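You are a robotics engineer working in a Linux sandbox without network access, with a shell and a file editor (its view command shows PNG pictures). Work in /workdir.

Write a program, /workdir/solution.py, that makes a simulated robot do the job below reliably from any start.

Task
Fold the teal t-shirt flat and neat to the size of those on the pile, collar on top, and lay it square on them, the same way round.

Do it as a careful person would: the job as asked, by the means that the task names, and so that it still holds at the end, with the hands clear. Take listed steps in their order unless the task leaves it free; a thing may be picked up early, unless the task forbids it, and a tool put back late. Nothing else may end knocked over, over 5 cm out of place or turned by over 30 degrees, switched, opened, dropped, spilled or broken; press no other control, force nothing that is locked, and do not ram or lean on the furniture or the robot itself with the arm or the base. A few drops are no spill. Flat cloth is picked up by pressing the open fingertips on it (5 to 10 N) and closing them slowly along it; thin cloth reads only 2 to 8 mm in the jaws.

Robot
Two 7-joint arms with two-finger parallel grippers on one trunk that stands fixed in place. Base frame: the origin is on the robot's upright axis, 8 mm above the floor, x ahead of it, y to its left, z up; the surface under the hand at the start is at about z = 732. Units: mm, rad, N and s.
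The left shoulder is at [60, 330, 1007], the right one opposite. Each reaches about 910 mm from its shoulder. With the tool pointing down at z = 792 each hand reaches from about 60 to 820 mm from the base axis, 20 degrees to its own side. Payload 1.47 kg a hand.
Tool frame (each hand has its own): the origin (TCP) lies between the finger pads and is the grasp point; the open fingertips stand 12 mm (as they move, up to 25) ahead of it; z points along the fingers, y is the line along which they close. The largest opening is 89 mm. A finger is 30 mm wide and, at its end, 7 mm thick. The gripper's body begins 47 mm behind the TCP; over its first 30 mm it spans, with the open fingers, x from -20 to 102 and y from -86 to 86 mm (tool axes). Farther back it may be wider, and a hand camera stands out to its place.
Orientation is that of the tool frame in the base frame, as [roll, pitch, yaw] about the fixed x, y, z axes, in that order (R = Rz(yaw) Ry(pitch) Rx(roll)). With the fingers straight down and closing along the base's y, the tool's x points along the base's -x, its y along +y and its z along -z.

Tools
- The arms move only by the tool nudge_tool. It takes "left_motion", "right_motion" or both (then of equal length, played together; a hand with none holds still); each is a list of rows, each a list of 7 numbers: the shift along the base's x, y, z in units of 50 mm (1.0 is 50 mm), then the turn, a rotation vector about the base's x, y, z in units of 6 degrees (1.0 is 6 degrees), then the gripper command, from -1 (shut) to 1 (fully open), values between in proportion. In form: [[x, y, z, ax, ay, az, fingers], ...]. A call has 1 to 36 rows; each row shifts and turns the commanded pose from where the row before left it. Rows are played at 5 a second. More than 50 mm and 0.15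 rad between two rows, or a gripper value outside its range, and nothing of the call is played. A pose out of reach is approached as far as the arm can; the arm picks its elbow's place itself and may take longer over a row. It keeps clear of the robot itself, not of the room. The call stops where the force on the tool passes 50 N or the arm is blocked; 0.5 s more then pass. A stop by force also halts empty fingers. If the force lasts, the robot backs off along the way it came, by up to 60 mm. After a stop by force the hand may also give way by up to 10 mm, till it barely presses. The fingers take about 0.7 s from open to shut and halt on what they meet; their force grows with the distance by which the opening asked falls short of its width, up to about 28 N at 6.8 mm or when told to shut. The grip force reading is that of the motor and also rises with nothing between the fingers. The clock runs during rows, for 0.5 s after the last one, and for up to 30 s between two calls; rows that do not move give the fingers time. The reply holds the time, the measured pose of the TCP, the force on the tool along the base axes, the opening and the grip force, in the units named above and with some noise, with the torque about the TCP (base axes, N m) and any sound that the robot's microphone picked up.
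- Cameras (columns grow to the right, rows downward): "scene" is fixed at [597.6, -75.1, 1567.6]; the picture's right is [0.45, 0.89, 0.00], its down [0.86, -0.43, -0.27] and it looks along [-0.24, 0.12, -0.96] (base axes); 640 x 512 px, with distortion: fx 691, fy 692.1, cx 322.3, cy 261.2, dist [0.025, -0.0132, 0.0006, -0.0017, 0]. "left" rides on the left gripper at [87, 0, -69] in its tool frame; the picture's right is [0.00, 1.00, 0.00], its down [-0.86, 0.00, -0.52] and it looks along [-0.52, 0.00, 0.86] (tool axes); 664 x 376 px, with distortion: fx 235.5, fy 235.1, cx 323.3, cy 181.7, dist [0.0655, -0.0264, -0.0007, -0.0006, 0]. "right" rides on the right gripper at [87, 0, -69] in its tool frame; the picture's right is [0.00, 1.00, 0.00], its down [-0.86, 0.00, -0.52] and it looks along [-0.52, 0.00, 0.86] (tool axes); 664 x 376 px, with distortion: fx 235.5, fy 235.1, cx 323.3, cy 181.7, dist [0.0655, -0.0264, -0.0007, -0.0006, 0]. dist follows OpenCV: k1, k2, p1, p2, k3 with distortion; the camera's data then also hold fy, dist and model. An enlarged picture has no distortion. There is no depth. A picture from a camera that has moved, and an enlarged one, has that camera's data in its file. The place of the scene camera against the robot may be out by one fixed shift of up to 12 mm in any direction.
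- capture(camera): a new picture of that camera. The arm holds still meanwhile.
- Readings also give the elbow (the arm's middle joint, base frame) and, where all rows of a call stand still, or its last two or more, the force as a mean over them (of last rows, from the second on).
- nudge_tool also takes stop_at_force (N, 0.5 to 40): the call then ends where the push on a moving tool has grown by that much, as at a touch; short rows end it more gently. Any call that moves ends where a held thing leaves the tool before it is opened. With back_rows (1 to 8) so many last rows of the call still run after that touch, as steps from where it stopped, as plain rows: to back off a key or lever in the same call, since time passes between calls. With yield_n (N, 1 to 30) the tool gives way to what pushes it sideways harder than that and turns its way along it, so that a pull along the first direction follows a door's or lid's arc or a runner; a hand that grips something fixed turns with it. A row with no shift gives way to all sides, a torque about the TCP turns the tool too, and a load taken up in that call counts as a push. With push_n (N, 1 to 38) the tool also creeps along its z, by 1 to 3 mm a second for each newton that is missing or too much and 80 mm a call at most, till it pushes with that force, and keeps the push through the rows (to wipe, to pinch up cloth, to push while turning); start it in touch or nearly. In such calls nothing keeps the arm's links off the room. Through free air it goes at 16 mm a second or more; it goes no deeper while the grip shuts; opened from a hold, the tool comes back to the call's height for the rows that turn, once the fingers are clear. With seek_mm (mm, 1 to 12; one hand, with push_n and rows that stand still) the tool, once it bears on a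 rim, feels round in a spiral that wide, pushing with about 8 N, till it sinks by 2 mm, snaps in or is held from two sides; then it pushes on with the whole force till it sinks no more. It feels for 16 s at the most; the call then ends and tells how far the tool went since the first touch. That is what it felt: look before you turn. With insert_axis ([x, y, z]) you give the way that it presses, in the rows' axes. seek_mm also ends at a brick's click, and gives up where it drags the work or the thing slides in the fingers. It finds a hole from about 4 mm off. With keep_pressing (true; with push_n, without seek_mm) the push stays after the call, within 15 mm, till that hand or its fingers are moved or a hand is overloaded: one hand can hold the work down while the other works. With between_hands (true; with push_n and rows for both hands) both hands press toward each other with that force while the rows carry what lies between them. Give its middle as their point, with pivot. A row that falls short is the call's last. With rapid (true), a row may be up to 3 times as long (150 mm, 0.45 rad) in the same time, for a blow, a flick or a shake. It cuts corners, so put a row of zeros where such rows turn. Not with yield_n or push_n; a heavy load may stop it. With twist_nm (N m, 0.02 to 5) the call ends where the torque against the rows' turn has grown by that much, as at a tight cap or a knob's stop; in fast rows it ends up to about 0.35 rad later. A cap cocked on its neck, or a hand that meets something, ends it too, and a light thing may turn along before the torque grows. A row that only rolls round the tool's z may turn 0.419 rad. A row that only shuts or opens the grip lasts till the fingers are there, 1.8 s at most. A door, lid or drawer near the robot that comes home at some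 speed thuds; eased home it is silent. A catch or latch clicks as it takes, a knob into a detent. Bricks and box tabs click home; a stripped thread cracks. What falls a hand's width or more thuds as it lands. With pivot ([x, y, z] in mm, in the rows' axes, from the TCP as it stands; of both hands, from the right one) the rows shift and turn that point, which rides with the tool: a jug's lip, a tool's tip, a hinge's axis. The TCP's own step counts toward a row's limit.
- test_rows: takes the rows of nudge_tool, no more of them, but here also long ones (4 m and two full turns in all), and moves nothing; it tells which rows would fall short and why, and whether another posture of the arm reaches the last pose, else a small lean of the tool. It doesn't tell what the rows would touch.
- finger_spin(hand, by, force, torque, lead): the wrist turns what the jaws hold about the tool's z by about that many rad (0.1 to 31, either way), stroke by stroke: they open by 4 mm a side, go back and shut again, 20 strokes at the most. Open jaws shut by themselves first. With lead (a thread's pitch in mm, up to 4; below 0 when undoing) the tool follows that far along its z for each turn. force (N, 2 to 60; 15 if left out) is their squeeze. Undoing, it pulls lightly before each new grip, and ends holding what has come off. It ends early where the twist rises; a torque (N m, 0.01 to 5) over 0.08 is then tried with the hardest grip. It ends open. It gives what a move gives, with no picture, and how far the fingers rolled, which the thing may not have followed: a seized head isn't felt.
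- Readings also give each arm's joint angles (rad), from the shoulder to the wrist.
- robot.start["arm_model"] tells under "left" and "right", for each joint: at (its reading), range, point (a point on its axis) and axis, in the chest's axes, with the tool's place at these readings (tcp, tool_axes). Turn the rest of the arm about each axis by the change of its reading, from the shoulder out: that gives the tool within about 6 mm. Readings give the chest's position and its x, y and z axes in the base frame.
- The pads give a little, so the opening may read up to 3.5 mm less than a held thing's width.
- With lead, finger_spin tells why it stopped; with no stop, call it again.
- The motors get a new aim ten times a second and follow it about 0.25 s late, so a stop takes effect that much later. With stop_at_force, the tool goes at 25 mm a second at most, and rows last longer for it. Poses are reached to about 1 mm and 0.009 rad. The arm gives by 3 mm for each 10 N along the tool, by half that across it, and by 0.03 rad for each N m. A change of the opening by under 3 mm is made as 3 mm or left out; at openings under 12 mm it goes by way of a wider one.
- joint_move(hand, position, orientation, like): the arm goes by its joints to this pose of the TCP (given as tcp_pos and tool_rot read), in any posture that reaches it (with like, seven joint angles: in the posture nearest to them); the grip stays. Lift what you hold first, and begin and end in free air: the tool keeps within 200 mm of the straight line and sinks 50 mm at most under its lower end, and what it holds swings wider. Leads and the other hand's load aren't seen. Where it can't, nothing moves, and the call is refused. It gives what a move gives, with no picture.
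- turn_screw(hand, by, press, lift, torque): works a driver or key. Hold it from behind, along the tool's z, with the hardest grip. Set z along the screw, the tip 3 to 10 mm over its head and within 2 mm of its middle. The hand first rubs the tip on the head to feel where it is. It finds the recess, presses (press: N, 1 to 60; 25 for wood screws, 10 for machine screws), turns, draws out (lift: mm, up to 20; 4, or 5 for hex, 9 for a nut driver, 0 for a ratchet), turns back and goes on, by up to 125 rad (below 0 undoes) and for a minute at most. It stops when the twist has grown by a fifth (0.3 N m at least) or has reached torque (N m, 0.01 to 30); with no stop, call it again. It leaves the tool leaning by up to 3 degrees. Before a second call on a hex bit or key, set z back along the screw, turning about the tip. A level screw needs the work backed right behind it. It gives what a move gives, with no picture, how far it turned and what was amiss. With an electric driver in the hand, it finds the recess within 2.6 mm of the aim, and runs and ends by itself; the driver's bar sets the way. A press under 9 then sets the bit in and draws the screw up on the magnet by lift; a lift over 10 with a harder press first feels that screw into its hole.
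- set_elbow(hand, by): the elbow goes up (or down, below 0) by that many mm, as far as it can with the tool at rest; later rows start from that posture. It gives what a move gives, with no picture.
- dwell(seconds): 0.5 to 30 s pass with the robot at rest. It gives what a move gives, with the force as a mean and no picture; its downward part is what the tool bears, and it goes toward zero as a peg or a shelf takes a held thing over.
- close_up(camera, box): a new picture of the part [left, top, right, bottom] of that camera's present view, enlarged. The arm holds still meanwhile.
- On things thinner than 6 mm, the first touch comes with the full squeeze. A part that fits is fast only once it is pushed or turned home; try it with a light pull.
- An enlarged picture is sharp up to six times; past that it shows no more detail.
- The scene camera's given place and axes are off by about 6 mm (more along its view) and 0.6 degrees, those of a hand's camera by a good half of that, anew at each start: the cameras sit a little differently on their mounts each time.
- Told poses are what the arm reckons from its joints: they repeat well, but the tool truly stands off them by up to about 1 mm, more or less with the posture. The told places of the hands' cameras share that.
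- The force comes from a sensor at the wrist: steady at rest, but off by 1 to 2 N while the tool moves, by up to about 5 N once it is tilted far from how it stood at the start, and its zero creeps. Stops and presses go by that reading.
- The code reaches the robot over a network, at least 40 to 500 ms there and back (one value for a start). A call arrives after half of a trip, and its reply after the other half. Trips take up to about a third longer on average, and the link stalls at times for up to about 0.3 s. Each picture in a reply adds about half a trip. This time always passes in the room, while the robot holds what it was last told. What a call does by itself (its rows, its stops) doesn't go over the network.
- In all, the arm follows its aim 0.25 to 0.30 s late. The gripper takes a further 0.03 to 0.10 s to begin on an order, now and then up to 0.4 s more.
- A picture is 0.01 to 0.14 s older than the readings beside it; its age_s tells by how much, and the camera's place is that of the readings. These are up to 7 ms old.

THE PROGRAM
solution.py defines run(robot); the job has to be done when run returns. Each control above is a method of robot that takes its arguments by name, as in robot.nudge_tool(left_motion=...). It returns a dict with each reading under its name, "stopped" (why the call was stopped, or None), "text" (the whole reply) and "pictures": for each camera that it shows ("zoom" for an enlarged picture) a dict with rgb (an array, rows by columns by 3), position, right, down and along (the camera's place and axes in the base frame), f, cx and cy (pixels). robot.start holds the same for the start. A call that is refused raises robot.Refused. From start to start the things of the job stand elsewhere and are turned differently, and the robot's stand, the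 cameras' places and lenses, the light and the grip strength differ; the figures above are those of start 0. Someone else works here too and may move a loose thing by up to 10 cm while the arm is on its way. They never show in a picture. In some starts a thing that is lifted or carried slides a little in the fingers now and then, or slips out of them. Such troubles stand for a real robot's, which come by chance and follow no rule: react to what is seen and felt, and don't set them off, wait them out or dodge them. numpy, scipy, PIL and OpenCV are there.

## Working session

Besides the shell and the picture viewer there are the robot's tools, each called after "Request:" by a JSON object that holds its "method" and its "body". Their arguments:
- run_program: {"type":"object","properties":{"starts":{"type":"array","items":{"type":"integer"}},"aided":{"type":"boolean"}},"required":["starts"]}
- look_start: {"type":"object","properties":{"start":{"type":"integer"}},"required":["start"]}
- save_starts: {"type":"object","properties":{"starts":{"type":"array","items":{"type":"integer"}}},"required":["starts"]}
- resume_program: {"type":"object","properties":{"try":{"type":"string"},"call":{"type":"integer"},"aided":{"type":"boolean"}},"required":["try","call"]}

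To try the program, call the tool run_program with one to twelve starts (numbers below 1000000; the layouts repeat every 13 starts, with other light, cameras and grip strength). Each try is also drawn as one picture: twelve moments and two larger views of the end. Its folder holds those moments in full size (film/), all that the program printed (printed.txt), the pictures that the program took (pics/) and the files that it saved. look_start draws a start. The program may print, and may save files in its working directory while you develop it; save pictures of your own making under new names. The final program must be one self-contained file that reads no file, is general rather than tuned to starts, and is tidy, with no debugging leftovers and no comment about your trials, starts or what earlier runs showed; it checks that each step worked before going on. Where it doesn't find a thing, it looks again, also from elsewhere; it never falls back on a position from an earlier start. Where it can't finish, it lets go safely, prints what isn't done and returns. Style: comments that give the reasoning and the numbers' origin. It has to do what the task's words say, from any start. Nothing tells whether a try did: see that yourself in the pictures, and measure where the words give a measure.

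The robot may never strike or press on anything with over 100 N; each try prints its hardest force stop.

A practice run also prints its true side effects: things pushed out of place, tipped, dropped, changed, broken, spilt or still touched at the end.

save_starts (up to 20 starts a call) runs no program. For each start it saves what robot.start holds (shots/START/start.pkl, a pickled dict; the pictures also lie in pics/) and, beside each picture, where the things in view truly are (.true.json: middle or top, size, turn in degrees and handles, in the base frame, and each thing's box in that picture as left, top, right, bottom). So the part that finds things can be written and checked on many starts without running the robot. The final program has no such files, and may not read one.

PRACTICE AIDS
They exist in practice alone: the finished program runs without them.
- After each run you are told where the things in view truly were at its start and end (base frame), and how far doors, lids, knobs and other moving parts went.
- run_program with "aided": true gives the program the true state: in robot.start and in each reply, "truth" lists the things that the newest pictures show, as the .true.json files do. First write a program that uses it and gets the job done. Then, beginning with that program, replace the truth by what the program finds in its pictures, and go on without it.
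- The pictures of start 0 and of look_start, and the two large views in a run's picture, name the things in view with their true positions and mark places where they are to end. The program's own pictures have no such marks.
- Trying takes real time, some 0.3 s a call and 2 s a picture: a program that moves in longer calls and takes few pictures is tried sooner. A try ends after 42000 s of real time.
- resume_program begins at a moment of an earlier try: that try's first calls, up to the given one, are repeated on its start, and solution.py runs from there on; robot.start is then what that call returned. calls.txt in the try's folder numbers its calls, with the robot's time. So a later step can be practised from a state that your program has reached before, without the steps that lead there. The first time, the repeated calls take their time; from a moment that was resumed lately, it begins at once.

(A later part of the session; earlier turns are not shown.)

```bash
                cost += 0.1 * arms.lean_needed(hand, end + depth * frame.along, self.z + depth)
            cost += later(lambda own: places + frame.way(own), frame)
            found.append((cost.min(), Frame(places[np.argmin(cost)], frame.angle), angle))
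        return [option[1:] for option in sorted(found, key=lambda option: option[0])]

    def spread(self, spots, depth, where, give, thick=False):
        """Lifts the shirt by two spots, pulls them apart by up to `give`, and trails it out on the table."""
        arms = self.arms
        grips, poses = self.choose(spots, lambda _, grip: [(grip.place, 25, STRAIGHT)])
        left, right = (grips[hand].place for hand in HANDS)
        span, first, middle = norm(left - right), np.pi / 2 + wrap(bearing(left - right) - np.pi / 2), (left + right) / 2

        def pair(centre, angle, span, height):
            both = {}
            for hand, end in zip(HANDS, (span / 2, -span / 2)):
                place = centre + end * direction(angle)
                # The jaws turn with the held edge as far as the wrist can follow.
                heading = wrap(bearing(grips[hand].shut.rot[:, 0]) - bearing(arms.outward(hand, place)))
                twist = np.clip(heading + angle - first, -2.2, 2.2) - heading
                both[hand] = self.held(hand, grips[hand], place, height, turn(UP, twist))
            return both

        for frame, angle in where(left, right)[:10]:
            start, top = frame.place((0, depth + 20)), depth + 30
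            lift = [(poses[0], 30)] + [(pair(middle + (start - middle) * share, first + (angle - first) * share,
                                             span - 8, top * share ** 0.6), 60) for share in (0.33, 0.66, 1)]
            path = lift + [(pair(frame.place((0, depth * share)), angle, span, 10 + depth * share), CARRY) for share in (0.5, 0)]
            if arms.hands_clear(path) and arms.can(path):
                break
        else:
            raise Setback("there is no place in reach to lay the shirt")
        log('lay', frame.origin, np.degrees(angle), frame.along, span) #D
        self.pinch(grips, poses, thick)
        self.go(lift)
        self.check_hold(HANDS)
        # 3.5 N pulls the edge straight; a pinch holds more than 6 N.
        arms.go([(pair(start, angle, min(span + give, 520), top), 6)], stop_at_force=3.5)
        self.check_hold(HANDS)
        span = norm(np.subtract(*(arms.aim[hand].point + arms.aim[hand].rot @ grips[hand].spot for hand in HANDS))) - 12
        log('span', span) #D
        path = [(pair(frame.place((0, along)), angle, span, height), CARRY) for along, height in
                ((0.95 * depth, depth), (0.58 * depth, 0.52 * depth), (65, 40), (0, 7))]
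        if V['jiggle']: path = [(pair(start + d * frame.along, angle, span, top + h), 100) for d, h in ((0, 0), (-50, 50), (0, -10), (-50, 50), (0, 0), (0, 0), (0, 0), (0, 0), (0, 0), (0, 0))] + path #D
        self.where = frame.place((0, depth / 2))
        self.go(path + self.release(path[-1][0], -35 * frame.along))
        return frame, [path[-1][0][hand].point[:2] for hand in HANDS]

    def tip_grips(self, sight, tip):
        inward = sight.inward(tip)
        return {hand: self.grips(hand, tip + 16 * inward, leftward(inward), 50, 1.35, sweep=False) for hand in self.hands}

    def by_tips(self, sight, laid):
        """Opens a shapeless shirt by two corners. What hung lowest last time is a true end of the shirt."""
        tips = [tip for tip, _ in sight.tips() if self.effort(tip) < 45 and self.room(tip) > 0]
        pairs = list(itertools.permutations(tips, 2))
        if laid:
            frame, ends = laid
            pairs.sort(key=lambda pair: norm(pair[1] - max(ends, key=lambda end: norm(end - pair[0])))
                       - frame.own(pair[0])[1])
        else:
            pairs.sort(key=lambda pair: -norm(pair[0] - pair[1]))
        pairs = [pair for pair in pairs if norm(pair[0] - pair[1]) > 120 and self.effort(*pair) < 70]
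        if not pairs:
            raise Setback("no two corners of the shirt are in reach")
        shape = np.array([(-220, -10), (220, -10), (190, 340), (-190, 340)])

        def later(place, _):
            return 0.5 * self.effort(place((-150, 320)), place((150, 320)))

        return self.spread([self.tip_grips(sight, tip) for tip in pairs[0]], 370,
                           lambda *_: self.places_to_lay(shape, 380, 370, (1, -1), later), 260, thick=True)

    def by_hem(self, sight, a, b):
        """Lays the shirt out by its hem, which brings the shoulders to light."""
        line = unit(b - a)
        inward = leftward(line)
        spots = [self.edge_grips(sight.edge_along(place + 45 * inward, -inward), inward, 20)
                 for place in (a + 22 * line, b - 22 * line)]

        def later(place, _):
            return 0.7 * self.effort(place(SHOULDER), place(SHOULDER * MIRROR))

        return self.spread(spots, NECK[1], lambda *_: self.places_to_lay(OUTLINE, 256, NECK[1], (1, -1), later), 70)

    def by_shoulders(self, sight, shirt):
        """Hung by its shoulders, the shirt loses its twists. It is laid face down, placed for folding."""
        hold = np.array([V['u'], np.interp(V['u'], (NECK[0], SHOULDER[0]), (NECK[1], SHOULDER[1]))])
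        spots = [self.edge_grips(sight.edge_along(shirt.place((u, 330)), shirt.along), shirt.way(unit((-u / 330, -1))), 18)
                 for u in (hold[0], -hold[0])]
        face_up = sight.print_area > 1000

        def later(place, frame):
            def spot(u, v):
                return place((u, hold[1] - v))
            cost = 0.5 * (self.effort(spot(72, 390), spot(-72, 390)) + self.effort(spot(72, -20), spot(-72, -20)))
            cost += sum(0.3 * self.effort(spot(side * HEM[0], 30), spot(side * 225, 325)) for side in (1, -1))
            cost += 0.7 * self.arms.lean_needed(self.placer, spot(0, 200), self.z)
            # The folded shirt will leave in the collar's direction, to get behind the pile.
            onward = bearing(self.pile.place((0, 330)) - spot(0, 60))
            return cost + 12 * np.abs(wrap(onward - frame.angle - np.pi))

        def where(left, right):
            side = np.sign(leftward(left - right) @ shirt.along) * (1 if face_up else -1)
            return self.places_to_lay((0, hold[1]) - OUTLINE, 2 * hold[0], hold[1], [side], later)

        return self.spread(spots, hold[1], where, 50)

    def flatten(self):
        """Gets the shirt flat and face down; returns the sight of it and its frame."""
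        laid = last = None
        for _ in range(12):
            sight = self.look()
            shirt, miss = sight.as_flat_shirt()
            if last == self.by_hem and miss > 9.5:
                shirt, _ = fit_outline(sight.edge, BODY_TRACE, [laid[0]])
            collar, collar_miss = fit_outline(sight.edge, COLLAR_TRACE, [shirt])
            corners, unlike = sight.hem()
            log('flat?', miss, collar_miss, unlike) #D
            if last == self.by_shoulders and miss < 5 + _ * 0.4 and sight.print_area < 300:
                return sight, shirt
            if miss < 9.5 or last == self.by_hem and collar_miss < 7 and sight.area > 105000:
                step, marks = self.by_shoulders, [collar]
            elif unlike < 62 and last != self.by_hem:
                step, marks = self.by_hem, corners
            else:
                step, marks = self.by_tips, [laid]
            _DBG['name'] = step.__name__[3:]; log(step.__name__) #D
            try:
                laid, last = step(sight, *marks), step
            except Setback as setback:
                log('setback', setback) #D
                self.let_go()
                laid = last = None
        raise GiveUp("the shirt would not lie flat")

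    # Folding

    def fold(self, spots, creases, way, top, end, tilt, wipe):
        """Carries spots along `way`, each to its mirror image in its crease, and strokes them down there."""
        def route(number, grip):
            radius = (creases[number] - grip.place) @ way
            height = min(top, 15 + 0.55 * radius if top < 80 else top)
            return [(grip.place + 2 * radius * share * way, rise * height + (1 - rise) * end[number] * (share > 0.5),
                     swing(-way, tilt * min(1, 1.5 * share)))
                    for share, rise in ((0.04, 0.3), (0.15, 0.7), (0.35, 1), (0.65, 1), (0.85, 0.7), (0.96, 0.3), (1, 0))]

        grips, poses = self.choose(spots, route)
        self.pinch(grips, poses)
        self.go([(step, 35) for step in poses[:5]])
        self.check_hold(grips)
        if top != 75: [cv2.imwrite(f"z{_DBG['n']:02d}_mid{h}.jpg", self.arms.picture(h)['rgb'][..., ::-1]) for h in grips] #D
        self.go([(step, 30) for step in poses[5:]] + self.release(poses[-1], wipe * way))

    def fold_sides(self, sight, shirt):
        for side in (1, -1):
            out = side * shirt.across
            own = shirt.own(sight.edge)
            cuff = sight.edge[np.argmax(side * own[:, 0] * (own[:, 1] > 230))]
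            edges = [sight.edge_along(shirt.place((side * 110, 35)), out),
                     sight.edge_along(cuff - 45 * out - 10 * shirt.along, out)]
            log('side', [shirt.own(e).round() for e in edges]) #D
            spots = [self.edge_grips(edge, -out, 17) for edge in edges]
            creases = [shirt.place((side * u, 0)) for u in (V['hemu'], 94)]
            ends = [7, 9 if side > 0 else 13]
            self.where = shirt.place((0, 215))
            try:
                if not V['two']: raise Setback('one') #D
                self.fold(spots, creases, -out, 75, ends, 0.5, 28)
            except Setback as setback:
                log('side', setback) #D
                if 'cannot get' not in str(setback) and str(setback) != 'one': raise #D
                for k in (0, 1):
                    self.fold(spots[k:k + 1], creases[k:], -out, 75, ends[k:], 0.5, 28)
            _DBG['name'] = f'side{side}' #D
            sight = self.look(6)
            log('widths', [[round(sight.reach(shirt, (s, 0), v - 10, v + 10)) for v in (15, 100, 200, 300, 385)] for s in (1, -1)]) #D
        return sight

    def fold_in_half(self, sight, shirt):
        hem = -sight.reach(shirt, (0, -1), -50, 50)
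        edges = [sight.edge_along(shirt.place((side * (sight.reach(shirt, (side, 0), 360, 390) - 22), 350)), shirt.along)
                 for side in (1, -1)]
        log('half', hem, [shirt.own(e).round() for e in edges]) #D
        crease = shirt.place((0, (hem - V['over'] + CORNER[1]) / 2 + 5))
        self.where = shirt.place((0, 90))
        self.fold([self.edge_grips(edge, -shirt.along, V['hbite']) for edge in edges], [crease] * 2, -shirt.along,
                  V['top'], [V['hend']] * 2, V['htilt'], 38)
        _DBG['name'] = 'half' #D
        return self.look(10)

    # Putting it on the pile

    def track(self, head, heading, goal):
        """The way for the held fold, as (place, heading), on which the shirt follows like a trailer.

        Dragged cloth swings about a point some 140 mm behind the hand. That point is led on a smooth
        curve to behind the pile, so that the shirt climbs the pile straight and from its collar end."""
        t = np.linspace(0, 1, 150)[:, None]
        trail = 140
        start = head - trail * direction(heading)
        body = traced(FOLDED + (0, LENGTH / 2), 60)
        options = []
        for behind, lead, run_in in itertools.product((290, 260, 230, 200), (15, 60, 130, 220), (15, 60, 120, 200, 300)):
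            marks = [start, start + lead * direction(heading), self.pile.place((0, behind + run_in)), self.pile.place((0, behind))]
            curve = sum(weight * t ** k * (1 - t) ** (3 - k) * mark for k, (weight, mark) in enumerate(zip((1, 3, 3, 1), marks)))
            angles = np.unwrap([heading, *bearing(curve[2:] - curve[:-2]), self.pile.angle + np.pi])
            ways = direction(angles)
            heads = curve + trail * ways
            cover = heads[:, None] - body[:, 1:] * ways[:, None] + body[:, :1] * leftward(ways)[:, None]
            cost = (np.abs(np.diff(angles)).sum() + norm(np.diff(heads, axis=0)).sum() / 800
                    + max(20 - self.plan.read(self.off_pile, cover).min(), 0) / 15
                    + max(-self.plan.read(self.on_table, cover).min() - 20, 0) / 30
                    + (self.arms.lean_needed(self.placer, heads, self.z + 30).max() / 28) ** 2)
            options.append((cost, heads, angles, (behind, lead, run_in)))
        cost, heads, angles, which = min(options, key=lambda option: option[0])
        log('track', cost, which, np.degrees(angles[-1] - angles[0])) #D
        heads, angles = np.vstack([heads, goal]), np.append(angles, angles[-1])
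        way = np.append(0, np.cumsum(norm(np.diff(heads, axis=0))))
        marks = np.linspace(0, way[-1], 25)[1:]
        return [(np.array([np.interp(mark, way, heads[:, k]) for k in (0, 1)]), np.interp(mark, way, angles)) for mark in marks]

    def put_on_pile(self, shirt):
        hand = self.placer
        self.find_pile()
        _DBG['name'] = 'packet' #D
        sight = self.look(10, hand)
        packet, miss = fit_outline(sight.edge, traced(FOLDED, 5), [Frame(sight.centre, shirt.angle + np.pi)])
        near = packet.own(sight.edge)[:, 1].min()
        sides = [sight.reach(packet, (side, 0), near + 20, near + 70) for side in (1, -1)]
        edge = sight.edge_along(packet.place(((sides[0] - sides[1]) / 2, 0)), -packet.along)
        length = np.ptp(packet.own(sight.edge)[:, 1])
        log('packet', miss, sides, length, shirt.own(edge)) #D
        goal = self.pile.place((0, V['fbite'] - 10 - length / 2))
        track = self.track(edge + V['fbite'] * packet.along, packet.angle + np.pi, goal)

        def route(_, grip):
            steps = []
            for place, heading in track:
                ends = place + np.outer((-1, -0.5, 0, 0.5, 1), WIDTH / 2 * leftward(direction(heading)))
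                gap = self.plan.read(self.off_pile, ends).min()
                height = min(np.interp(gap, (30, 80), (self.pile_height + V['lift'], 20)),
                             self.pile_height + 7 + 0.45 * norm(place - goal))
                steps.append((place, height, turn(UP, heading - packet.angle - np.pi)))
            return steps

        grips, poses = self.choose([{hand: self.edge_grips(edge, packet.along, V['fbite'], 0.3)[hand]}], route)
        self.pinch(grips, poses, thick=V['thick'])
        self.go([(step, 32) for step in poses])
        self.check_hold(grips)
        self.where = self.pile.origin
        self.go(self.release(poses[-1], -30 * self.pile.along, 30, hand))
        _DBG['name'] = 'placed' #D
        sight = self.look(self.pile_height + 10, hand)
        own = self.pile.own(sight.edge)
        log('placed', own.min(0), own.max(0)) #D
        side_view(self, hand) #D


def run(robot):
    V.update(VARIANTS.get(round(10 * robot.start['pictures']['scene']['position'][0]), {})); log('variant', V) #D
    job = Job(robot)
    try:
        job.survey()
        sight, shirt = job.flatten()
        sight = job.fold_sides(sight, shirt)
        job.fold_in_half(sight, shirt)
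        job.put_on_pile(shirt)
    except (Setback, GiveUp) as trouble:
        import traceback; log(traceback.format_exc()) #D
        job.let_go()
        print("Not done:", trouble)
E
cat >> src/05_dbg.py <<'E'
VARIANTS = {}
def record(job, sight, picture, hand, height):
    name = _DBG.get('name', 'heap')
    log('look', name, sight.area, sight.print_area, sight.whole)
    show(name, sight.top, sight.rgb, [], []); dump(f"s{_DBG['n']:02d}", dict(mask=np.packbits(sight.mask), origin=sight.top.origin, truth=_DBG['truth'], z=job.z, name=name, print_area=sight.print_area, call=_DBG['calls'] + 1,
        table=job.table_edge, pile=(job.pile.origin, job.pile.angle), pile_height=job.pile_height, hands=job.hands, where=job.where))
    px = project(picture, np.c_[sight.edge, np.full(len(sight.edge), job.z + height)]); px = px[px[:, 0] > -5000]
    lo, hi = np.maximum(px.min(0) - 16, 0), np.minimum(px.max(0) + 16, (663, 375))
    cv2.imwrite(f"z{_DBG['n']:02d}_{name}.jpg", job.arms.picture(hand, [int(v) for v in (*lo, *hi)])['rgb'][..., ::-1])
def side_view(job, hand):
    target = job.at(job.pile.origin, 50)
    job.arms.go([({hand: job.arms.viewpoint(hand, job.at(job.pile.place((200, 110)), 290), target)}, BRISK)])
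    p = job.arms.picture(hand); c = project(p, target[None])[0]; r = 150 * p['f'] / norm(target - p['position'])
    cv2.imwrite(f"z{_DBG['n']:02d}_xside.jpg", job.arms.picture(hand, [int(v) for v in (max(c[0]-1.3*r, 0), max(c[1]-r, 0), min(c[0]+1.3*r, 663), min(c[1]+r, 375))])['rgb'][..., ::-1])
    job.arms.go([(job.viewpoints(job.pile.origin, hand), BRISK)])


E
cat > dev/b3.sh <<'E'
cd /workdir; dev/build.sh 00_head.py 05_dbg.py 10_see.py 20_arms.py 30_shirt.py 40_bench.py 50_job.py
E
cat > dev/t_m.py <<'E'
import sys; sys.path.insert(0,'/workdir/dev'); from mock import *
J=S.Job; orig={k:getattr(J,k) for k in ('spread','fold','track')}
for n in map(int,sys.argv[1:]):
    m=Mock(n); st={}
    def spread(self,spots,depth,where,give,thick=False):
        r=orig['spread'](self,spots,depth,where,give,thick); f=r[0]
        if thick: f=S.Frame(f.place((0,290)),f.angle+np.pi); m.shirt=[f.place(np.minimum(S.OUTLINE,(999,290)))]
        else:
            if depth<420: f=S.Frame(f.place((0,depth)),f.angle+np.pi)
            m.shirt=[f.place(S.OUTLINE)]
        st['f']=f; st['lim']=[-999,999]; return r
    def fold(self,spots,creases,way,*a,**k):
        r=orig['fold'](self,spots,creases,way,*a,**k); f=st['f']; d=way@f.across
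        if abs(d)>0.7:
            st['lim'][int(d<0)]=-94*np.sign(d); m.shirt=[f.place(np.clip(S.traced(S.OUTLINE,5),(st['lim'][0],-9),(st['lim'][1],999)))]
        else: m.shirt=[S.Frame(f.place((0,90)),f.angle+np.pi).place(S.FOLDED)]
        return r
    def track(self,*a):
        m.shirt=[]; m.placed=[m.pf.place(S.FOLDED)]; return orig['track'](self,*a)
    J.spread,J.fold,J.track=spread,fold,track; S.log('START',n); S.run(m)
E
bash dev/b3.sh; cd /tmp/m; rm -f log.txt; time python3 /workdir/dev/t_m.py 0 1 3 4 5 6 7 8 9 10 11 12 13; grep -E "START|lay|track|Error|Setback|setback" log.txt | cut -c20-120 | paste -sd'|' | sed 's/START/\n/g' | cut -c1-330
```

```text
1282 solution.py
ART 0Traceback (most recent call last):
  File "/workdir/dev/t_m.py", line 20, in <module>
    J.spread,J.fold,J.track=spread,fold,track; S.log('START',n); S.run(m)
                                                                 ~~~~~^^^
  File "/workdir/solution.py", line 1275, in run
    sight, shirt = job.flatten()
                   ~~~~~~~~~~~^^
  File "/workdir/solution.py", line 1123, in flatten
    sight = self.look()
  File "/workdir/solution.py", line 827, in look
    if any(self.arms.cramped(hand) for hand in views):
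       ~~~^^^^^^^^^^^^^^^^^^^^^^^^^^^^^^^^^^^^^^^^^^^
  File "/workdir/solution.py", line 827, in <genexpr>
    if any(self.arms.cramped(hand) for hand in views):
           ^^^^^^^^^^^^^^^^^
AttributeError: 'Arms' object has no attribute 'cramped'

real	0m1.133s
user	0m1.100s
sys	0m0.190s
```

```bash
cd /workdir; ls -la . src dev; wc -l src/*
```

```text
.:
total 116
drwxr-xr-x 11 agent agent  4096 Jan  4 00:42 .
drwxr-xr-x 22 root  root   4096 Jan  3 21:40 ..
drwxr-xr-x  2 agent agent  4096 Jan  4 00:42 __pycache__
drwxr-xr-x  2 agent agent  4096 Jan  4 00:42 dev
drwxr-xr-x  3 agent agent  4096 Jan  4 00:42 old
drwxr-xr-x  2 agent agent  4096 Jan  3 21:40 pics
drwxr-xr-x 42 agent agent  4096 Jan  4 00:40 runs
drwxr-xr-x 22 agent agent  4096 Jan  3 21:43 shots
-rw-r--r--  1 agent agent 66478 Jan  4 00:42 solution.py
drwxr-xr-x  2 agent agent  4096 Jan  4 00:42 src
drwxr-xr-x  3 agent agent  4096 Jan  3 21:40 start0
drwxr-xr-x  2 agent agent  4096 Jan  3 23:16 view

dev:
total 80
drwxr-xr-x  2 agent agent 4096 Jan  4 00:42 .
drwxr-xr-x 11 agent agent 4096 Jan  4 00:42 ..
-rw-r--r--  1 agent agent  691 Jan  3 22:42 b2.sh
-rw-r--r--  1 agent agent  102 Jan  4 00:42 b3.sh
-rw-r--r--  1 agent agent 1808 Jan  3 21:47 base.py
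-rwxr-xr-x  1 agent agent  113 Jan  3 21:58 build.sh
-rw-r--r--  1 agent agent  233 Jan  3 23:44 bx.sh
-rw-r--r--  1 agent agent 1115 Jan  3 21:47 geo.py
-rw-r--r--  1 agent agent  194 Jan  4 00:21 last.sh
-rw-r--r--  1 agent agent  393 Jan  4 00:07 lib.py
-rw-r--r--  1 agent agent 3557 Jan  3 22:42 mock.py
-rw-r--r--  1 agent agent  643 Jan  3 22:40 mont.py
-rw-r--r--  1 agent agent 1255 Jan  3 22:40 sheet.py
-rw-r--r--  1 agent agent  811 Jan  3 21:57 t_f.py
-rw-r--r--  1 agent agent 1158 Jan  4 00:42 t_m.py
-rw-r--r--  1 agent agent  995 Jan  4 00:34 t_rec.py
-rw-r--r--  1 agent agent 1076 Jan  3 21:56 t_table.py
-rw-r--r--  1 agent agent  211 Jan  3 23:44 t_x.py
-rw-r--r--  1 agent agent  351 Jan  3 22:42 variants.py
-rw-r--r--  1 agent agent  485 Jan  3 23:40 z.py

src:
total 104
drwxr-xr-x  2 agent agent  4096 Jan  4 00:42 .
drwxr-xr-x 11 agent agent  4096 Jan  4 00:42 ..
-rw-r--r--  1 agent agent  1605 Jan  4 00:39 00_head.py
-rw-r--r--  1 agent agent  3027 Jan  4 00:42 05_dbg.py
-rw-r--r--  1 agent agent  6395 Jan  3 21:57 10_see.py
-rw-r--r--  1 agent agent 12546 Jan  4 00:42 20_arms.py
-rw-r--r--  1 agent agent  8198 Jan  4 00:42 30_shirt.py
-rw-r--r--  1 agent agent 17551 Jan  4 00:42 40_bench.py
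-rw-r--r--  1 agent agent 17156 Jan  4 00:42 50_job.py
-rw-r--r--  1 agent agent  5207 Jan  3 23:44 59_xlib.py
-rw-r--r--  1 agent agent   576 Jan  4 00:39 60_x.py
   68 src/00_head.py
   47 src/05_dbg.py
  142 src/10_see.py
  238 src/20_arms.py
  167 src/30_shirt.py
  316 src/40_bench.py
  304 src/50_job.py
   68 src/59_xlib.py
    9 src/60_x.py
 1359 total
```

```bash
cd /workdir; cat src/00_head.py src/05_dbg.py src/10_see.py src/20_arms.py
```

```text
import itertools

import cv2
import numpy as np
from scipy import ndimage, optimize
from scipy.spatial import cKDTree
from scipy.spatial.transform import Rotation

HANDS = ("left", "right")
OTHER = {"left": "right", "right": "left"}
UP = np.array([0.0, 0.0, 1.0])


class Setback(Exception):
    """A step did not work; the shirt can be taken up again from where it lies."""


class GiveUp(Exception):
    """The job cannot be finished."""


# ------------------------------------------------------------------ geometry

def norm(v):
    return np.linalg.norm(v, axis=-1)


def unit(v):
    return np.asarray(v, float) / max(norm(v), 1e-9)


def direction(angle):
    return np.stack([np.cos(angle), np.sin(angle)], -1)


def bearing(v):
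    v = np.asarray(v)
    return np.arctan2(v[..., 1], v[..., 0])


def wrap(angle):
    return (angle + np.pi) % (2 * np.pi) - np.pi


def leftward(v):
    """v turned by a quarter turn, anticlockwise as seen from above."""
    v = np.asarray(v)
    return np.stack([-v[..., 1], v[..., 0]], -1)


def turn(axis, angle):
    return Rotation.from_rotvec(np.asarray(axis, float) * angle).as_matrix()


def turn_between(start, end):
    return Rotation.from_matrix(end @ start.T).as_rotvec()


def swing(towards, angle):
    """The turn that swings downward-pointing fingertips towards a level direction."""
    return turn([towards[1], -towards[0], 0.0], angle)


def tool(heading, lean=0.0):
    """Fingers down, camera side towards heading, tips swung that way by lean."""
    return swing(direction(heading), lean) @ turn(UP, heading) @ np.diag([1.0, -1.0, -1.0])


import time as _time, pickle as _pickle
_T0 = _time.time()
_DBG = dict(n=0, calls=0, sim=0.0, truth=None)
def log(*a):
    with open('log.txt', 'a') as f:
        with np.printoptions(precision=2, suppress=True, linewidth=200):
            print(f"[{_time.time()-_T0:5.0f} {_DBG['sim']:5.1f} c{_DBG['calls']}]", *[np.round(x).astype(int).tolist() if isinstance(x, np.ndarray) and x.size and np.abs(x).max() > 20 else (round(float(x), 2) if isinstance(x, (float, np.floating)) else x) for x in a], file=f)
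def note(reply):
    _DBG['calls'] += 1
    _DBG['sim'] = reply.get('time', _DBG['sim'])
    for t in reply.get('truth') or []:
        if 'teal' in t['name']: _DBG['truth'] = t
        if 'orange' in t['name']: _DBG['pile'] = t
def dump(name, obj):
    _pickle.dump(obj, open(name + '.pkl', 'wb'))
def show(name, top, rgb, lines=(), points=()):
    im = np.ascontiguousarray(rgb[..., ::-1]).copy()
    for l in lines:
        cv2.polylines(im, [np.round(top.pixel(np.asarray(l)[..., :2])).astype(np.int32)], True, (0, 255, 255), 1)
    for p in points:
        cv2.circle(im, tuple(int(v) for v in np.round(top.pixel(np.asarray(p)[:2]))), 4, (255, 0, 255), 1)
    t = _DBG['truth']
    if t:
        for p, c in zip(t['own_corners'] + [t['neck']], [(0, 0, 255), (0, 0, 255), (255, 0, 0), (255, 0, 0), (255, 255, 255)]):
            cv2.circle(im, tuple(int(v) for v in np.round(top.pixel(np.array(p[:2])))), 2, c, -1)
        log('truth', name, {k: v for k, v in t.items() if k not in ('name', 'box')})
    _DBG['n'] += 1
    cv2.imwrite(f"v{_DBG['n']:02d}_{name}.jpg", im.transpose(1, 0, 2)[::-1, ::-1], [cv2.IMWRITE_JPEG_QUALITY, 92])


VARIANTS = {}
def record(job, sight, picture, hand, height):
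    name = _DBG.get('name', 'heap')
    log('look', name, sight.area, sight.print_area, sight.whole)
    show(name, sight.top, sight.rgb, [], []); dump(f"s{_DBG['n']:02d}", dict(mask=np.packbits(sight.mask), origin=sight.top.origin, truth=_DBG['truth'], z=job.z, name=name, print_area=sight.print_area, call=_DBG['calls'] + 1,
        table=job.table_edge, pile=(job.pile.origin, job.pile.angle), pile_height=job.pile_height, hands=job.hands, where=job.where))
    px = project(picture, np.c_[sight.edge, np.full(len(sight.edge), job.z + height)]); px = px[px[:, 0] > -5000]
    lo, hi = np.maximum(px.min(0) - 16, 0), np.minimum(px.max(0) + 16, (663, 375))
    cv2.imwrite(f"z{_DBG['n']:02d}_{name}.jpg", job.arms.picture(hand, [int(v) for v in (*lo, *hi)])['rgb'][..., ::-1])
def side_view(job, hand):
    target = job.at(job.pile.origin, 50)
    job.arms.go([({hand: job.arms.viewpoint(hand, job.at(job.pile.place((200, 110)), 290), target)}, BRISK)])
    p = job.arms.picture(hand); c = project(p, target[None])[0]; r = 150 * p['f'] / norm(target - p['position'])
    cv2.imwrite(f"z{_DBG['n']:02d}_xside.jpg", job.arms.picture(hand, [int(v) for v in (max(c[0]-1.3*r, 0), max(c[1]-r, 0), min(c[0]+1.3*r, 663), min(c[1]+r, 375))])['rgb'][..., ::-1])
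    job.arms.go([(job.viewpoints(job.pile.origin, hand), BRISK)])


# ------------------------------------------------------------------- pictures

def project(picture, points):
    """Pixels of base-frame points; far outside the picture for points that it cannot show."""
    rel = np.asarray(points, np.float32) - np.float32(picture["position"])
    depth = rel @ np.float32(picture["along"])
    x, y = (np.clip(rel @ np.float32(picture[axis]) / np.maximum(depth, 1), -5, 5) for axis in ("right", "down"))
    k1, k2, p1, p2, k3 = (float(k) for k in picture.get("dist", np.zeros(5)))
    r2 = x * x + y * y
    gain = 1 + r2 * (k1 + r2 * (k2 + r2 * k3))
    u = picture["cx"] + picture["f"] * (x * gain + 2 * p1 * x * y + p2 * (r2 + 2 * x * x))
    v = picture["cy"] + picture.get("fy", picture["f"]) * (y * gain + p1 * (r2 + 2 * y * y) + 2 * p2 * x * y)
    pixels = np.stack([u, v], -1).astype(np.float32)
    pixels[(depth < 1) | (gain < 0.9)] = -1e4  # past the picture's corners the lens model folds back
    return pixels


def rays(picture, pixels):
    """Base-frame directions of sight through pixels."""
    matrix = np.array([[picture["f"], 0, picture["cx"]],
                       [0, picture.get("fy", picture["f"]), picture["cy"]], [0, 0, 1]])
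    flat = cv2.undistortPoints(np.array(pixels, float).reshape(-1, 1, 2), matrix,
                               np.array(picture.get("dist", np.zeros(5)), float))[:, 0]
    return flat @ np.array([picture["right"], picture["down"]]) + picture["along"]


def on_plane(picture, pixels, z):
    """Where the sight lines through pixels meet the level plane at height z."""
    sight = rays(picture, pixels)
    eye = np.asarray(picture["position"])
    return (eye + sight * ((z - eye[2]) / np.minimum(sight[:, 2:], -1e-3)))[:, :2]


def meeting_point(eyes, sights):
    """The point nearest to several sight lines, and how far the worst of them misses it."""
    across = [np.eye(3) - np.outer(unit(s), unit(s)) for s in sights]
    point = np.linalg.lstsq(sum(across), sum(a @ e for a, e in zip(across, eyes)), rcond=None)[0]
    return point, max(norm(a @ (point - e)) for a, e in zip(across, eyes))


def balanced(picture):
    """The picture without its colour cast, judged by its bright greyish pixels (the table top)."""
    pixels = picture["rgb"][::4, ::4].reshape(-1, 3).astype(np.float32)
    bright = pixels.max(1)
    grey = (np.ptp(pixels, axis=1) < 0.22 * bright) & (bright > 90) & (bright < 250)
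    if grey.mean() < 0.03:
        return picture
    cast = np.median(pixels[grey] / pixels[grey].mean(1, keepdims=True), 0)
    return dict(picture, rgb=np.clip(picture["rgb"] / cast + 0.5, 0, 255).astype(np.uint8))


def tealness(rgb):
    """How far red falls short of green and blue: about 0.5 on teal, 0 on grey, in any light."""
    red, green, blue = cv2.split(cv2.GaussianBlur(rgb, (3, 3), 0.7).astype(np.float32))
    score = (np.minimum(green, blue) - red) / (np.maximum(green, blue) + 8)
    return np.where((blue > 0.6 * green) & (blue < 1.35 * green), score, 0)


TEAL = 0.2  # a pixel that is half shirt and half (brighter) table scores about this


def disc(radius):
    return cv2.getStructuringElement(cv2.MORPH_ELLIPSE, (2 * int(radius) + 1,) * 2)


def opened(mask, radius):
    return cv2.morphologyEx(mask.astype(np.uint8), cv2.MORPH_OPEN, disc(radius)) > 0


def grown(mask, radius):
    return cv2.dilate(mask.astype(np.uint8), disc(radius)) > 0


def largest(mask):
    count, labels, stats, _ = cv2.connectedComponentsWithStats(mask.astype(np.uint8))
    return labels == 1 + np.argmax(stats[1:, cv2.CC_STAT_AREA]) if count > 1 else mask.astype(bool)


def middle_pixel(mask):
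    return np.argwhere(mask).mean(0)[::-1]


class Top:
    """A square grid on a level plane, on which pictures are laid as if seen from straight above."""

    def __init__(self, centre, half, pitch):
        self.pitch = pitch
        self.size = int(2 * half / pitch)
        self.origin = np.asarray(centre[:2], float) - half
        steps = np.arange(self.size, dtype=np.float32)
        self.xy = self.point(np.stack(np.meshgrid(steps, steps), -1)).astype(np.float32)

    def point(self, pixel):
        return self.origin + np.asarray(pixel) * self.pitch

    def pixel(self, point):
        return (np.asarray(point) - self.origin) / self.pitch

    def lay(self, picture, z, *images):
        pixels = project(picture, np.dstack([self.xy, np.full(self.xy.shape[:2], z, np.float32)]))
        return [cv2.remap(image, pixels, None, cv2.INTER_LINEAR) for image in images]

    def read(self, image, points):
        index = np.clip(np.rint(self.pixel(points)).astype(int), 0, self.size - 1)
        return image[index[..., 1], index[..., 0]]

    def fill(self, polygon):
        mask = np.zeros((self.size, self.size), np.uint8)
        cv2.fillPoly(mask, [np.rint(self.pixel(polygon) * 16).astype(np.int32)], 1, shift=4)
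        return mask > 0

    def outline(self, mask):
        """The mask's outer edge, anticlockwise as seen from above."""
        found = cv2.findContours(mask.astype(np.uint8), cv2.RETR_EXTERNAL, cv2.CHAIN_APPROX_NONE)[0]
        edge = max(found, key=cv2.contourArea)
        return self.point(edge[::1 if cv2.contourArea(edge, True) > 0 else -1, 0])

    def depth(self, mask):
        """Distance to the mask's edge in mm: above zero inside, below outside."""
        inside, outside = (cv2.distanceTransform(m.astype(np.uint8), cv2.DIST_L2, 5) for m in (mask, ~mask))
        return np.where(mask, inside - 0.5, 0.5 - outside) * self.pitch

    def area(self, mask):
        return mask.sum() * self.pitch ** 2


def table_pixels(rgb, shirt, clear):
    """The smooth patch round the shirt that has the colour of the shirt's surroundings."""
    shade = np.log(cv2.GaussianBlur(rgb, (0, 0), 1.5).astype(np.float32) + 8)
    ring = grown(shirt, 22) & ~grown(shirt, 10) & clear
    if not ring.any():
        return ring
    change = shade - np.median(shade[ring], 0)
    light = change.mean(2)
    slope = np.hypot(*np.gradient(light))
    # Lamps and lens change the brightness across the top by far more than its tint, but slowly.
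    alike = (norm(change - light[..., None]) < 0.06) & (np.abs(light) < 0.5) & (slope < 0.015) & clear
    labels = cv2.connectedComponents(opened(alike, 4).astype(np.uint8))[1]
    votes = np.bincount(labels[ring], minlength=2)[1:]
    return labels == 1 + np.argmax(votes) if votes.any() else np.zeros_like(ring)


# ----------------------------------------------------------------------- arms

WIDE = 89.0                             # the jaws' largest opening
TIP = np.array([0.0, 0.0, 24.5])        # the shut fingertips, in tool axes
FINGER_HALF = 15.0                      # half a finger's width
LENS = np.array([87.0, 0.0, -69.0])     # the hand camera, in tool axes
# Balls that enclose the fingers, the gripper, the wrist and the camera: x, y, z from the tips, and radius.
HAND_SHAPE = np.array([(0, 12, -15, 20), (0, -12, -15, 20), (0, 25, -48, 26), (0, -25, -48, 26),
                       (0, 40, -88, 34), (0, -40, -88, 34), (0, 22, -130, 44), (0, -22, -130, 44),
                       (0, 0, -180, 46), (0, 0, -230, 50), (0, 0, -280, 56),
                       (94, 0, -110, 34), (58, 0, -155, 22)], float)
CARRY, BRISK = 45.0, 90.0               # mm a row: with cloth in the jaws, and with empty hands


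def shortening(opening):
    """How far the fingertips draw back as they open: they swing on 55 mm links, straight at 18 mm."""
    return 54.4 - np.sqrt(55.0 ** 2 - (opening / 2 - 9) ** 2)


class Pose:
    """Where a hand's fingertips are, how the tool is turned and how far the jaws are open."""

    def __init__(self, point, rot, opening):
        self.point, self.rot, self.opening = np.asarray(point, float), rot, opening

    @property
    def tcp(self):
        return self.point - self.rot @ TIP

    def moved(self, shift=0.0, opening=None):
        return Pose(self.point + shift, self.rot, self.opening if opening is None else opening)

    def lowest(self):
        """Height of the lowest corner of the fingertips and of the gripper's body."""
        tips = [(x, y * (self.opening / 2 + 7), -shortening(self.opening))
                for x in (-FINGER_HALF, FINGER_HALF) for y in (-1, 1)]
        body = [(x, y, -47 - TIP[2]) for x in (-20, 102) for y in (-86, 86)]
        return self.point[2] + np.min(np.array(tips + body) @ self.rot[2])

    def resting(self, z):
        """The pose, raised or lowered till its lowest corner is at z."""
        return self.moved((z - self.lowest()) * UP)

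    def gap(self, other):
        """Clear distance between two hands; the robot's own check leaves out grippers and cameras."""
        mine, theirs = (pose.point + HAND_SHAPE[:, :3] @ pose.rot.T for pose in (self, other))
        return np.min(norm(mine[:, None] - theirs) - HAND_SHAPE[:, 3:] - HAND_SHAPE[:, 3])

    def towards(self, other, share):
        return Pose(self.point + (other.point - self.point) * share,
                    turn(turn_between(self.rot, other.rot), share) @ self.rot,
                    self.opening + (other.opening - self.opening) * share)


class Arms:
    """Moves the hands along paths. A path is a list of legs: ({hand: Pose}, mm a row)."""

    def __init__(self, robot):
        self.robot = robot
        self.state = robot.start
        self.aim = {hand: self.measured(hand) for hand in HANDS}
        for hand in HANDS: #D
            if self.aim[hand].opening < 15 and self.state[hand + '_finger_force'] > 5: self.aim[hand].opening = 0 #D
        note(robot.start); _DBG['calls'] = 0 #D
        self.floor = 870.0  # the least height for a wrist's middle; set when the table has been felt
        self.shoulder = {}
        for hand in HANDS:
            model = robot.start["arm_model"][hand]
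            joints = np.array(model["point"])
            self.shoulder[hand] = joints[0] + self.state["chest position"]
        # Both arms are built alike. 20 mm are kept back from the stretched arm's span.
        self.span = norm(joints[3] - joints[0]) + norm(joints[4] - joints[3]) - 20
        hand_axis, from_wrist = np.array(model["tool_axes"][2]), np.array(model["tcp"]) - joints[4]
        self.hand_length = from_wrist @ hand_axis + TIP[2]
        self.hand_offset = norm(np.cross(from_wrist, hand_axis))

    def measured(self, hand):
        rot = Rotation.from_euler("xyz", self.state[hand + "_tool_rot"]).as_matrix()
        return Pose(self.state[hand + "_tcp_pos"] + rot @ TIP, rot, self.state[hand + "_gripper_width"])

    def force(self, hand):
        return np.array(self.state[hand + "_contact_force"])

    def holds(self, hand):
        """Empty jaws shut to nothing; the thinnest pinch of cloth keeps them about 2 mm apart."""
        return self.aim[hand].opening == 0 and self.state[hand + "_gripper_width"] > 0.7

    # What the arms can reach

    def outward(self, hand, point):
        return unit(point[:2] - self.shoulder[hand][:2])

    def stretch(self, hand, pose):
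        """Distance from shoulder to wrist, which sits off the tool's axis on the shoulder's side."""
        rel = pose.point - self.hand_length * pose.rot[:, 2] - self.shoulder[hand]
        along = rel @ pose.rot[:, 2]
        return np.hypot(along, norm(rel - along * pose.rot[:, 2]) - self.hand_offset)

    def wrist_height(self, pose):
        return pose.point[2] - self.hand_length * pose.rot[2, 2] - self.hand_offset * norm(pose.rot[:2, 2])

    def reaches(self, hand, pose):
        return self.stretch(hand, pose) <= self.span

    def lean_needed(self, hand, places, z):
        """The outward lean, in degrees, that lets the fingertips reach these places; 999 if none does."""
        leans = np.radians(np.arange(0, 91, 5))
        rise = z - self.shoulder[hand][2] + self.hand_length * np.cos(leans) - self.hand_offset * np.sin(leans)
        reach = self.hand_length * np.sin(leans) + self.hand_offset * np.cos(leans)
        reach = np.where(np.abs(rise) < self.span, reach + np.sqrt(np.abs(self.span ** 2 - rise ** 2)), 0)
        last = np.argmax(reach) + 1
        distance = norm(np.asarray(places)[..., :2] - self.shoulder[hand][:2])
        lean = np.interp(distance, reach[:last], np.degrees(leans[:last]), right=999)
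        return np.where(distance < 250, 999, lean)  # nearer than this the hand meets its own arm's foot

    def eased(self, hand, pose):
        """The pose, with the tool leant outward as far as it must be to get there."""
        step = swing(self.outward(hand, pose.point), np.radians(3))
        while not self.reaches(hand, pose):
            leant = Pose(pose.point, step @ pose.rot, pose.opening)
            if self.wrist_height(leant) < self.floor or self.stretch(hand, leant) > self.stretch(hand, pose):
                break
            pose = leant
        return pose

    def viewpoint(self, hand, eye, target):
        """The pose that sees target from eye, or from as near to eye as the arm gets."""
        eye = np.array(eye, float)
        for _ in range(40):
            outward = self.outward(hand, eye)
            sight = unit(target - eye)
            # With 24 degrees of lean the spot under the camera lies in the picture's finger-free part.
            rot = swing(unit(sight[:2]), np.arccos(-sight[2])) @ tool(bearing(outward), np.radians(24))
            pose = Pose(eye + rot @ (TIP - LENS), rot, WIDE)
            if self.reaches(hand, pose):
                break
            eye -= np.append(15 * outward, 3)
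        return pose

    # Moving

    @staticmethod
    def row(a, b):
        return [*((b.tcp - a.tcp) / 50).tolist(), *(np.degrees(turn_between(a.rot, b.rot)) / 6).tolist(),
                float(np.clip(2 * b.opening / WIDE - 1, -1, 1))]

    def rows(self, path, whole=False):
        """The path as rows for each hand (with whole, one row a leg), and the poses in which it ends."""
        now = {hand: self.aim[hand] for poses, _ in path for hand in poses}
        rows = {hand: [] for hand in now}
        for poses, pace in path:
            count = 1
            for hand, pose in poses.items():
                angle = norm(turn_between(now[hand].rot, pose.rot))
                way = norm(pose.point - now[hand].point) + TIP[2] * angle
                jaws = abs(pose.opening - now[hand].opening)
                # A plain row may turn 0.15 rad, a rapid one more; the jaws make about 30 mm in a row.
                count = max(count, way / pace, angle / (0.24 if pace > CARRY else 0.14), jaws / 30)
            count = 1 if whole else int(np.ceil(count - 1e-6))
            for hand, start in now.items():
                steps = [start.towards(poses.get(hand, start), k / count) for k in range(count + 1)]
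                rows[hand] += [self.row(a, b) for a, b in zip(steps, steps[1:])]
            now.update(poses)
        return rows, now

    def hands_clear(self, path):
        now = dict(self.aim)
        for poses, _ in path:
            for share in (0.33, 0.66, 1):
                left, right = (now[hand].towards(poses.get(hand, now[hand]), share) for hand in HANDS)
                if left.gap(right) < 8:
                    return False
            now.update(poses)
        return True

    def can(self, path):
        """Whether the robot finds the whole path in reach and clear of itself."""
        rows, _ = self.rows(path[:36], whole=True)
        try:
            text = self.robot.test_rows(**{hand + "_motion": rows[hand] for hand in rows})["text"]
        except self.robot.Refused as refusal:
            text = str(refusal)
        note({}); 'every row' in text or log('test', text) #D
        return "every row is in reach" in text

    def go(self, path, **options):
        """Plays a path; returns why it was stopped, or None."""
        rows, ends = self.rows(path)
        if max(pace for _, pace in path) > CARRY:
            options["rapid"] = True
        for first in range(0, max(map(len, rows.values())), 36):
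            self.state = self.robot.nudge_tool(
                **{hand + "_motion": rows[hand][first:first + 36] for hand in rows}, **options)
            note(self.state) #D
            if self.state["stopped"]:
                break
        for hand, end in ends.items():
            # Rows count from the commanded pose. Where a hand was stopped, that is where it stands.
            there = self.measured(hand)
            short = norm(there.point - end.point) > 8 or norm(turn_between(there.rot, end.rot)) > 0.06
            log(' ', hand[0], len(rows[hand]), there.point, 'w', there.opening, 'F', self.force(hand), 'q', np.array(self.state[hand + '_joint angles']).round(1), *(('SHORT', there.point - end.point, norm(turn_between(there.rot, end.rot))) if short else ())) #D
            self.aim[hand] = there.moved(opening=end.opening) if short or self.state["stopped"] else end
        extra = [l for l in self.state['text'].split('\n') if not l.startswith(('left_', 'right_', 'chest', 'time', 'left joints', 'right joints', 'truth'))] #D
        if extra: log('   !', ' / '.join(extra).split('; the commanded')[0][:300]) #D
        return self.state["stopped"]

    def swing_to(self, hand, pose):
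        """Goes to a pose by the joints, into the elbow-up posture that leaves the wrist most room."""
        place = pose.point - self.shoulder[hand]
        sign = self.robot.start["arm_model"][hand]["axis"][0][2]
        self.state = self.robot.joint_move(
            hand=hand, position=pose.tcp.tolist(), like=[float(sign * bearing(place)), 0, 0, 1.8, 0, 1.2, 0],
            orientation=Rotation.from_matrix(pose.rot).as_euler("xyz").tolist())
        note(self.state); log('  jm', hand, np.array(self.state[hand + '_joint angles']).round(1)) #D
        self.aim[hand] = self.measured(hand).moved(opening=self.aim[hand].opening)

    # Seeing

    def picture(self, hand, box=None):
        """A picture of a hand camera, whole or enlarged; "clear" marks what its fingers do not hide."""
        reply = self.robot.capture(camera=hand) if box is None else self.robot.close_up(camera=hand, box=box)
        note(reply) #D
        picture = balanced(reply["pictures"][hand if box is None else "zoom"])
        return dict(picture, clear=self.clear_of_fingers(hand, picture))

    def clear_of_fingers(self, hand, picture):
        pose = self.measured(hand)
        clear = np.ones(picture["rgb"].shape[:2], np.uint8)
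        for side in (-1, 1):
            # A finger and its links, a few mm too large: (half width, thickness, distance from the tip).
            shape = [(x * half, side * (pose.opening / 2 + y), z - shortening(pose.opening))
                     for half, thick, z in ((19, 12, 3), (20, 20, -35), (22, 40, -60))
                     for x in (-1, 1) for y in (-5, thick)]
            pixels = project(dict(picture, dist=np.zeros(5)), pose.point + np.array(shape) @ pose.rot.T)
            cv2.fillConvexPoly(clear, cv2.convexHull(np.rint(pixels).astype(np.int32)), 0)
        return clear > 0
```

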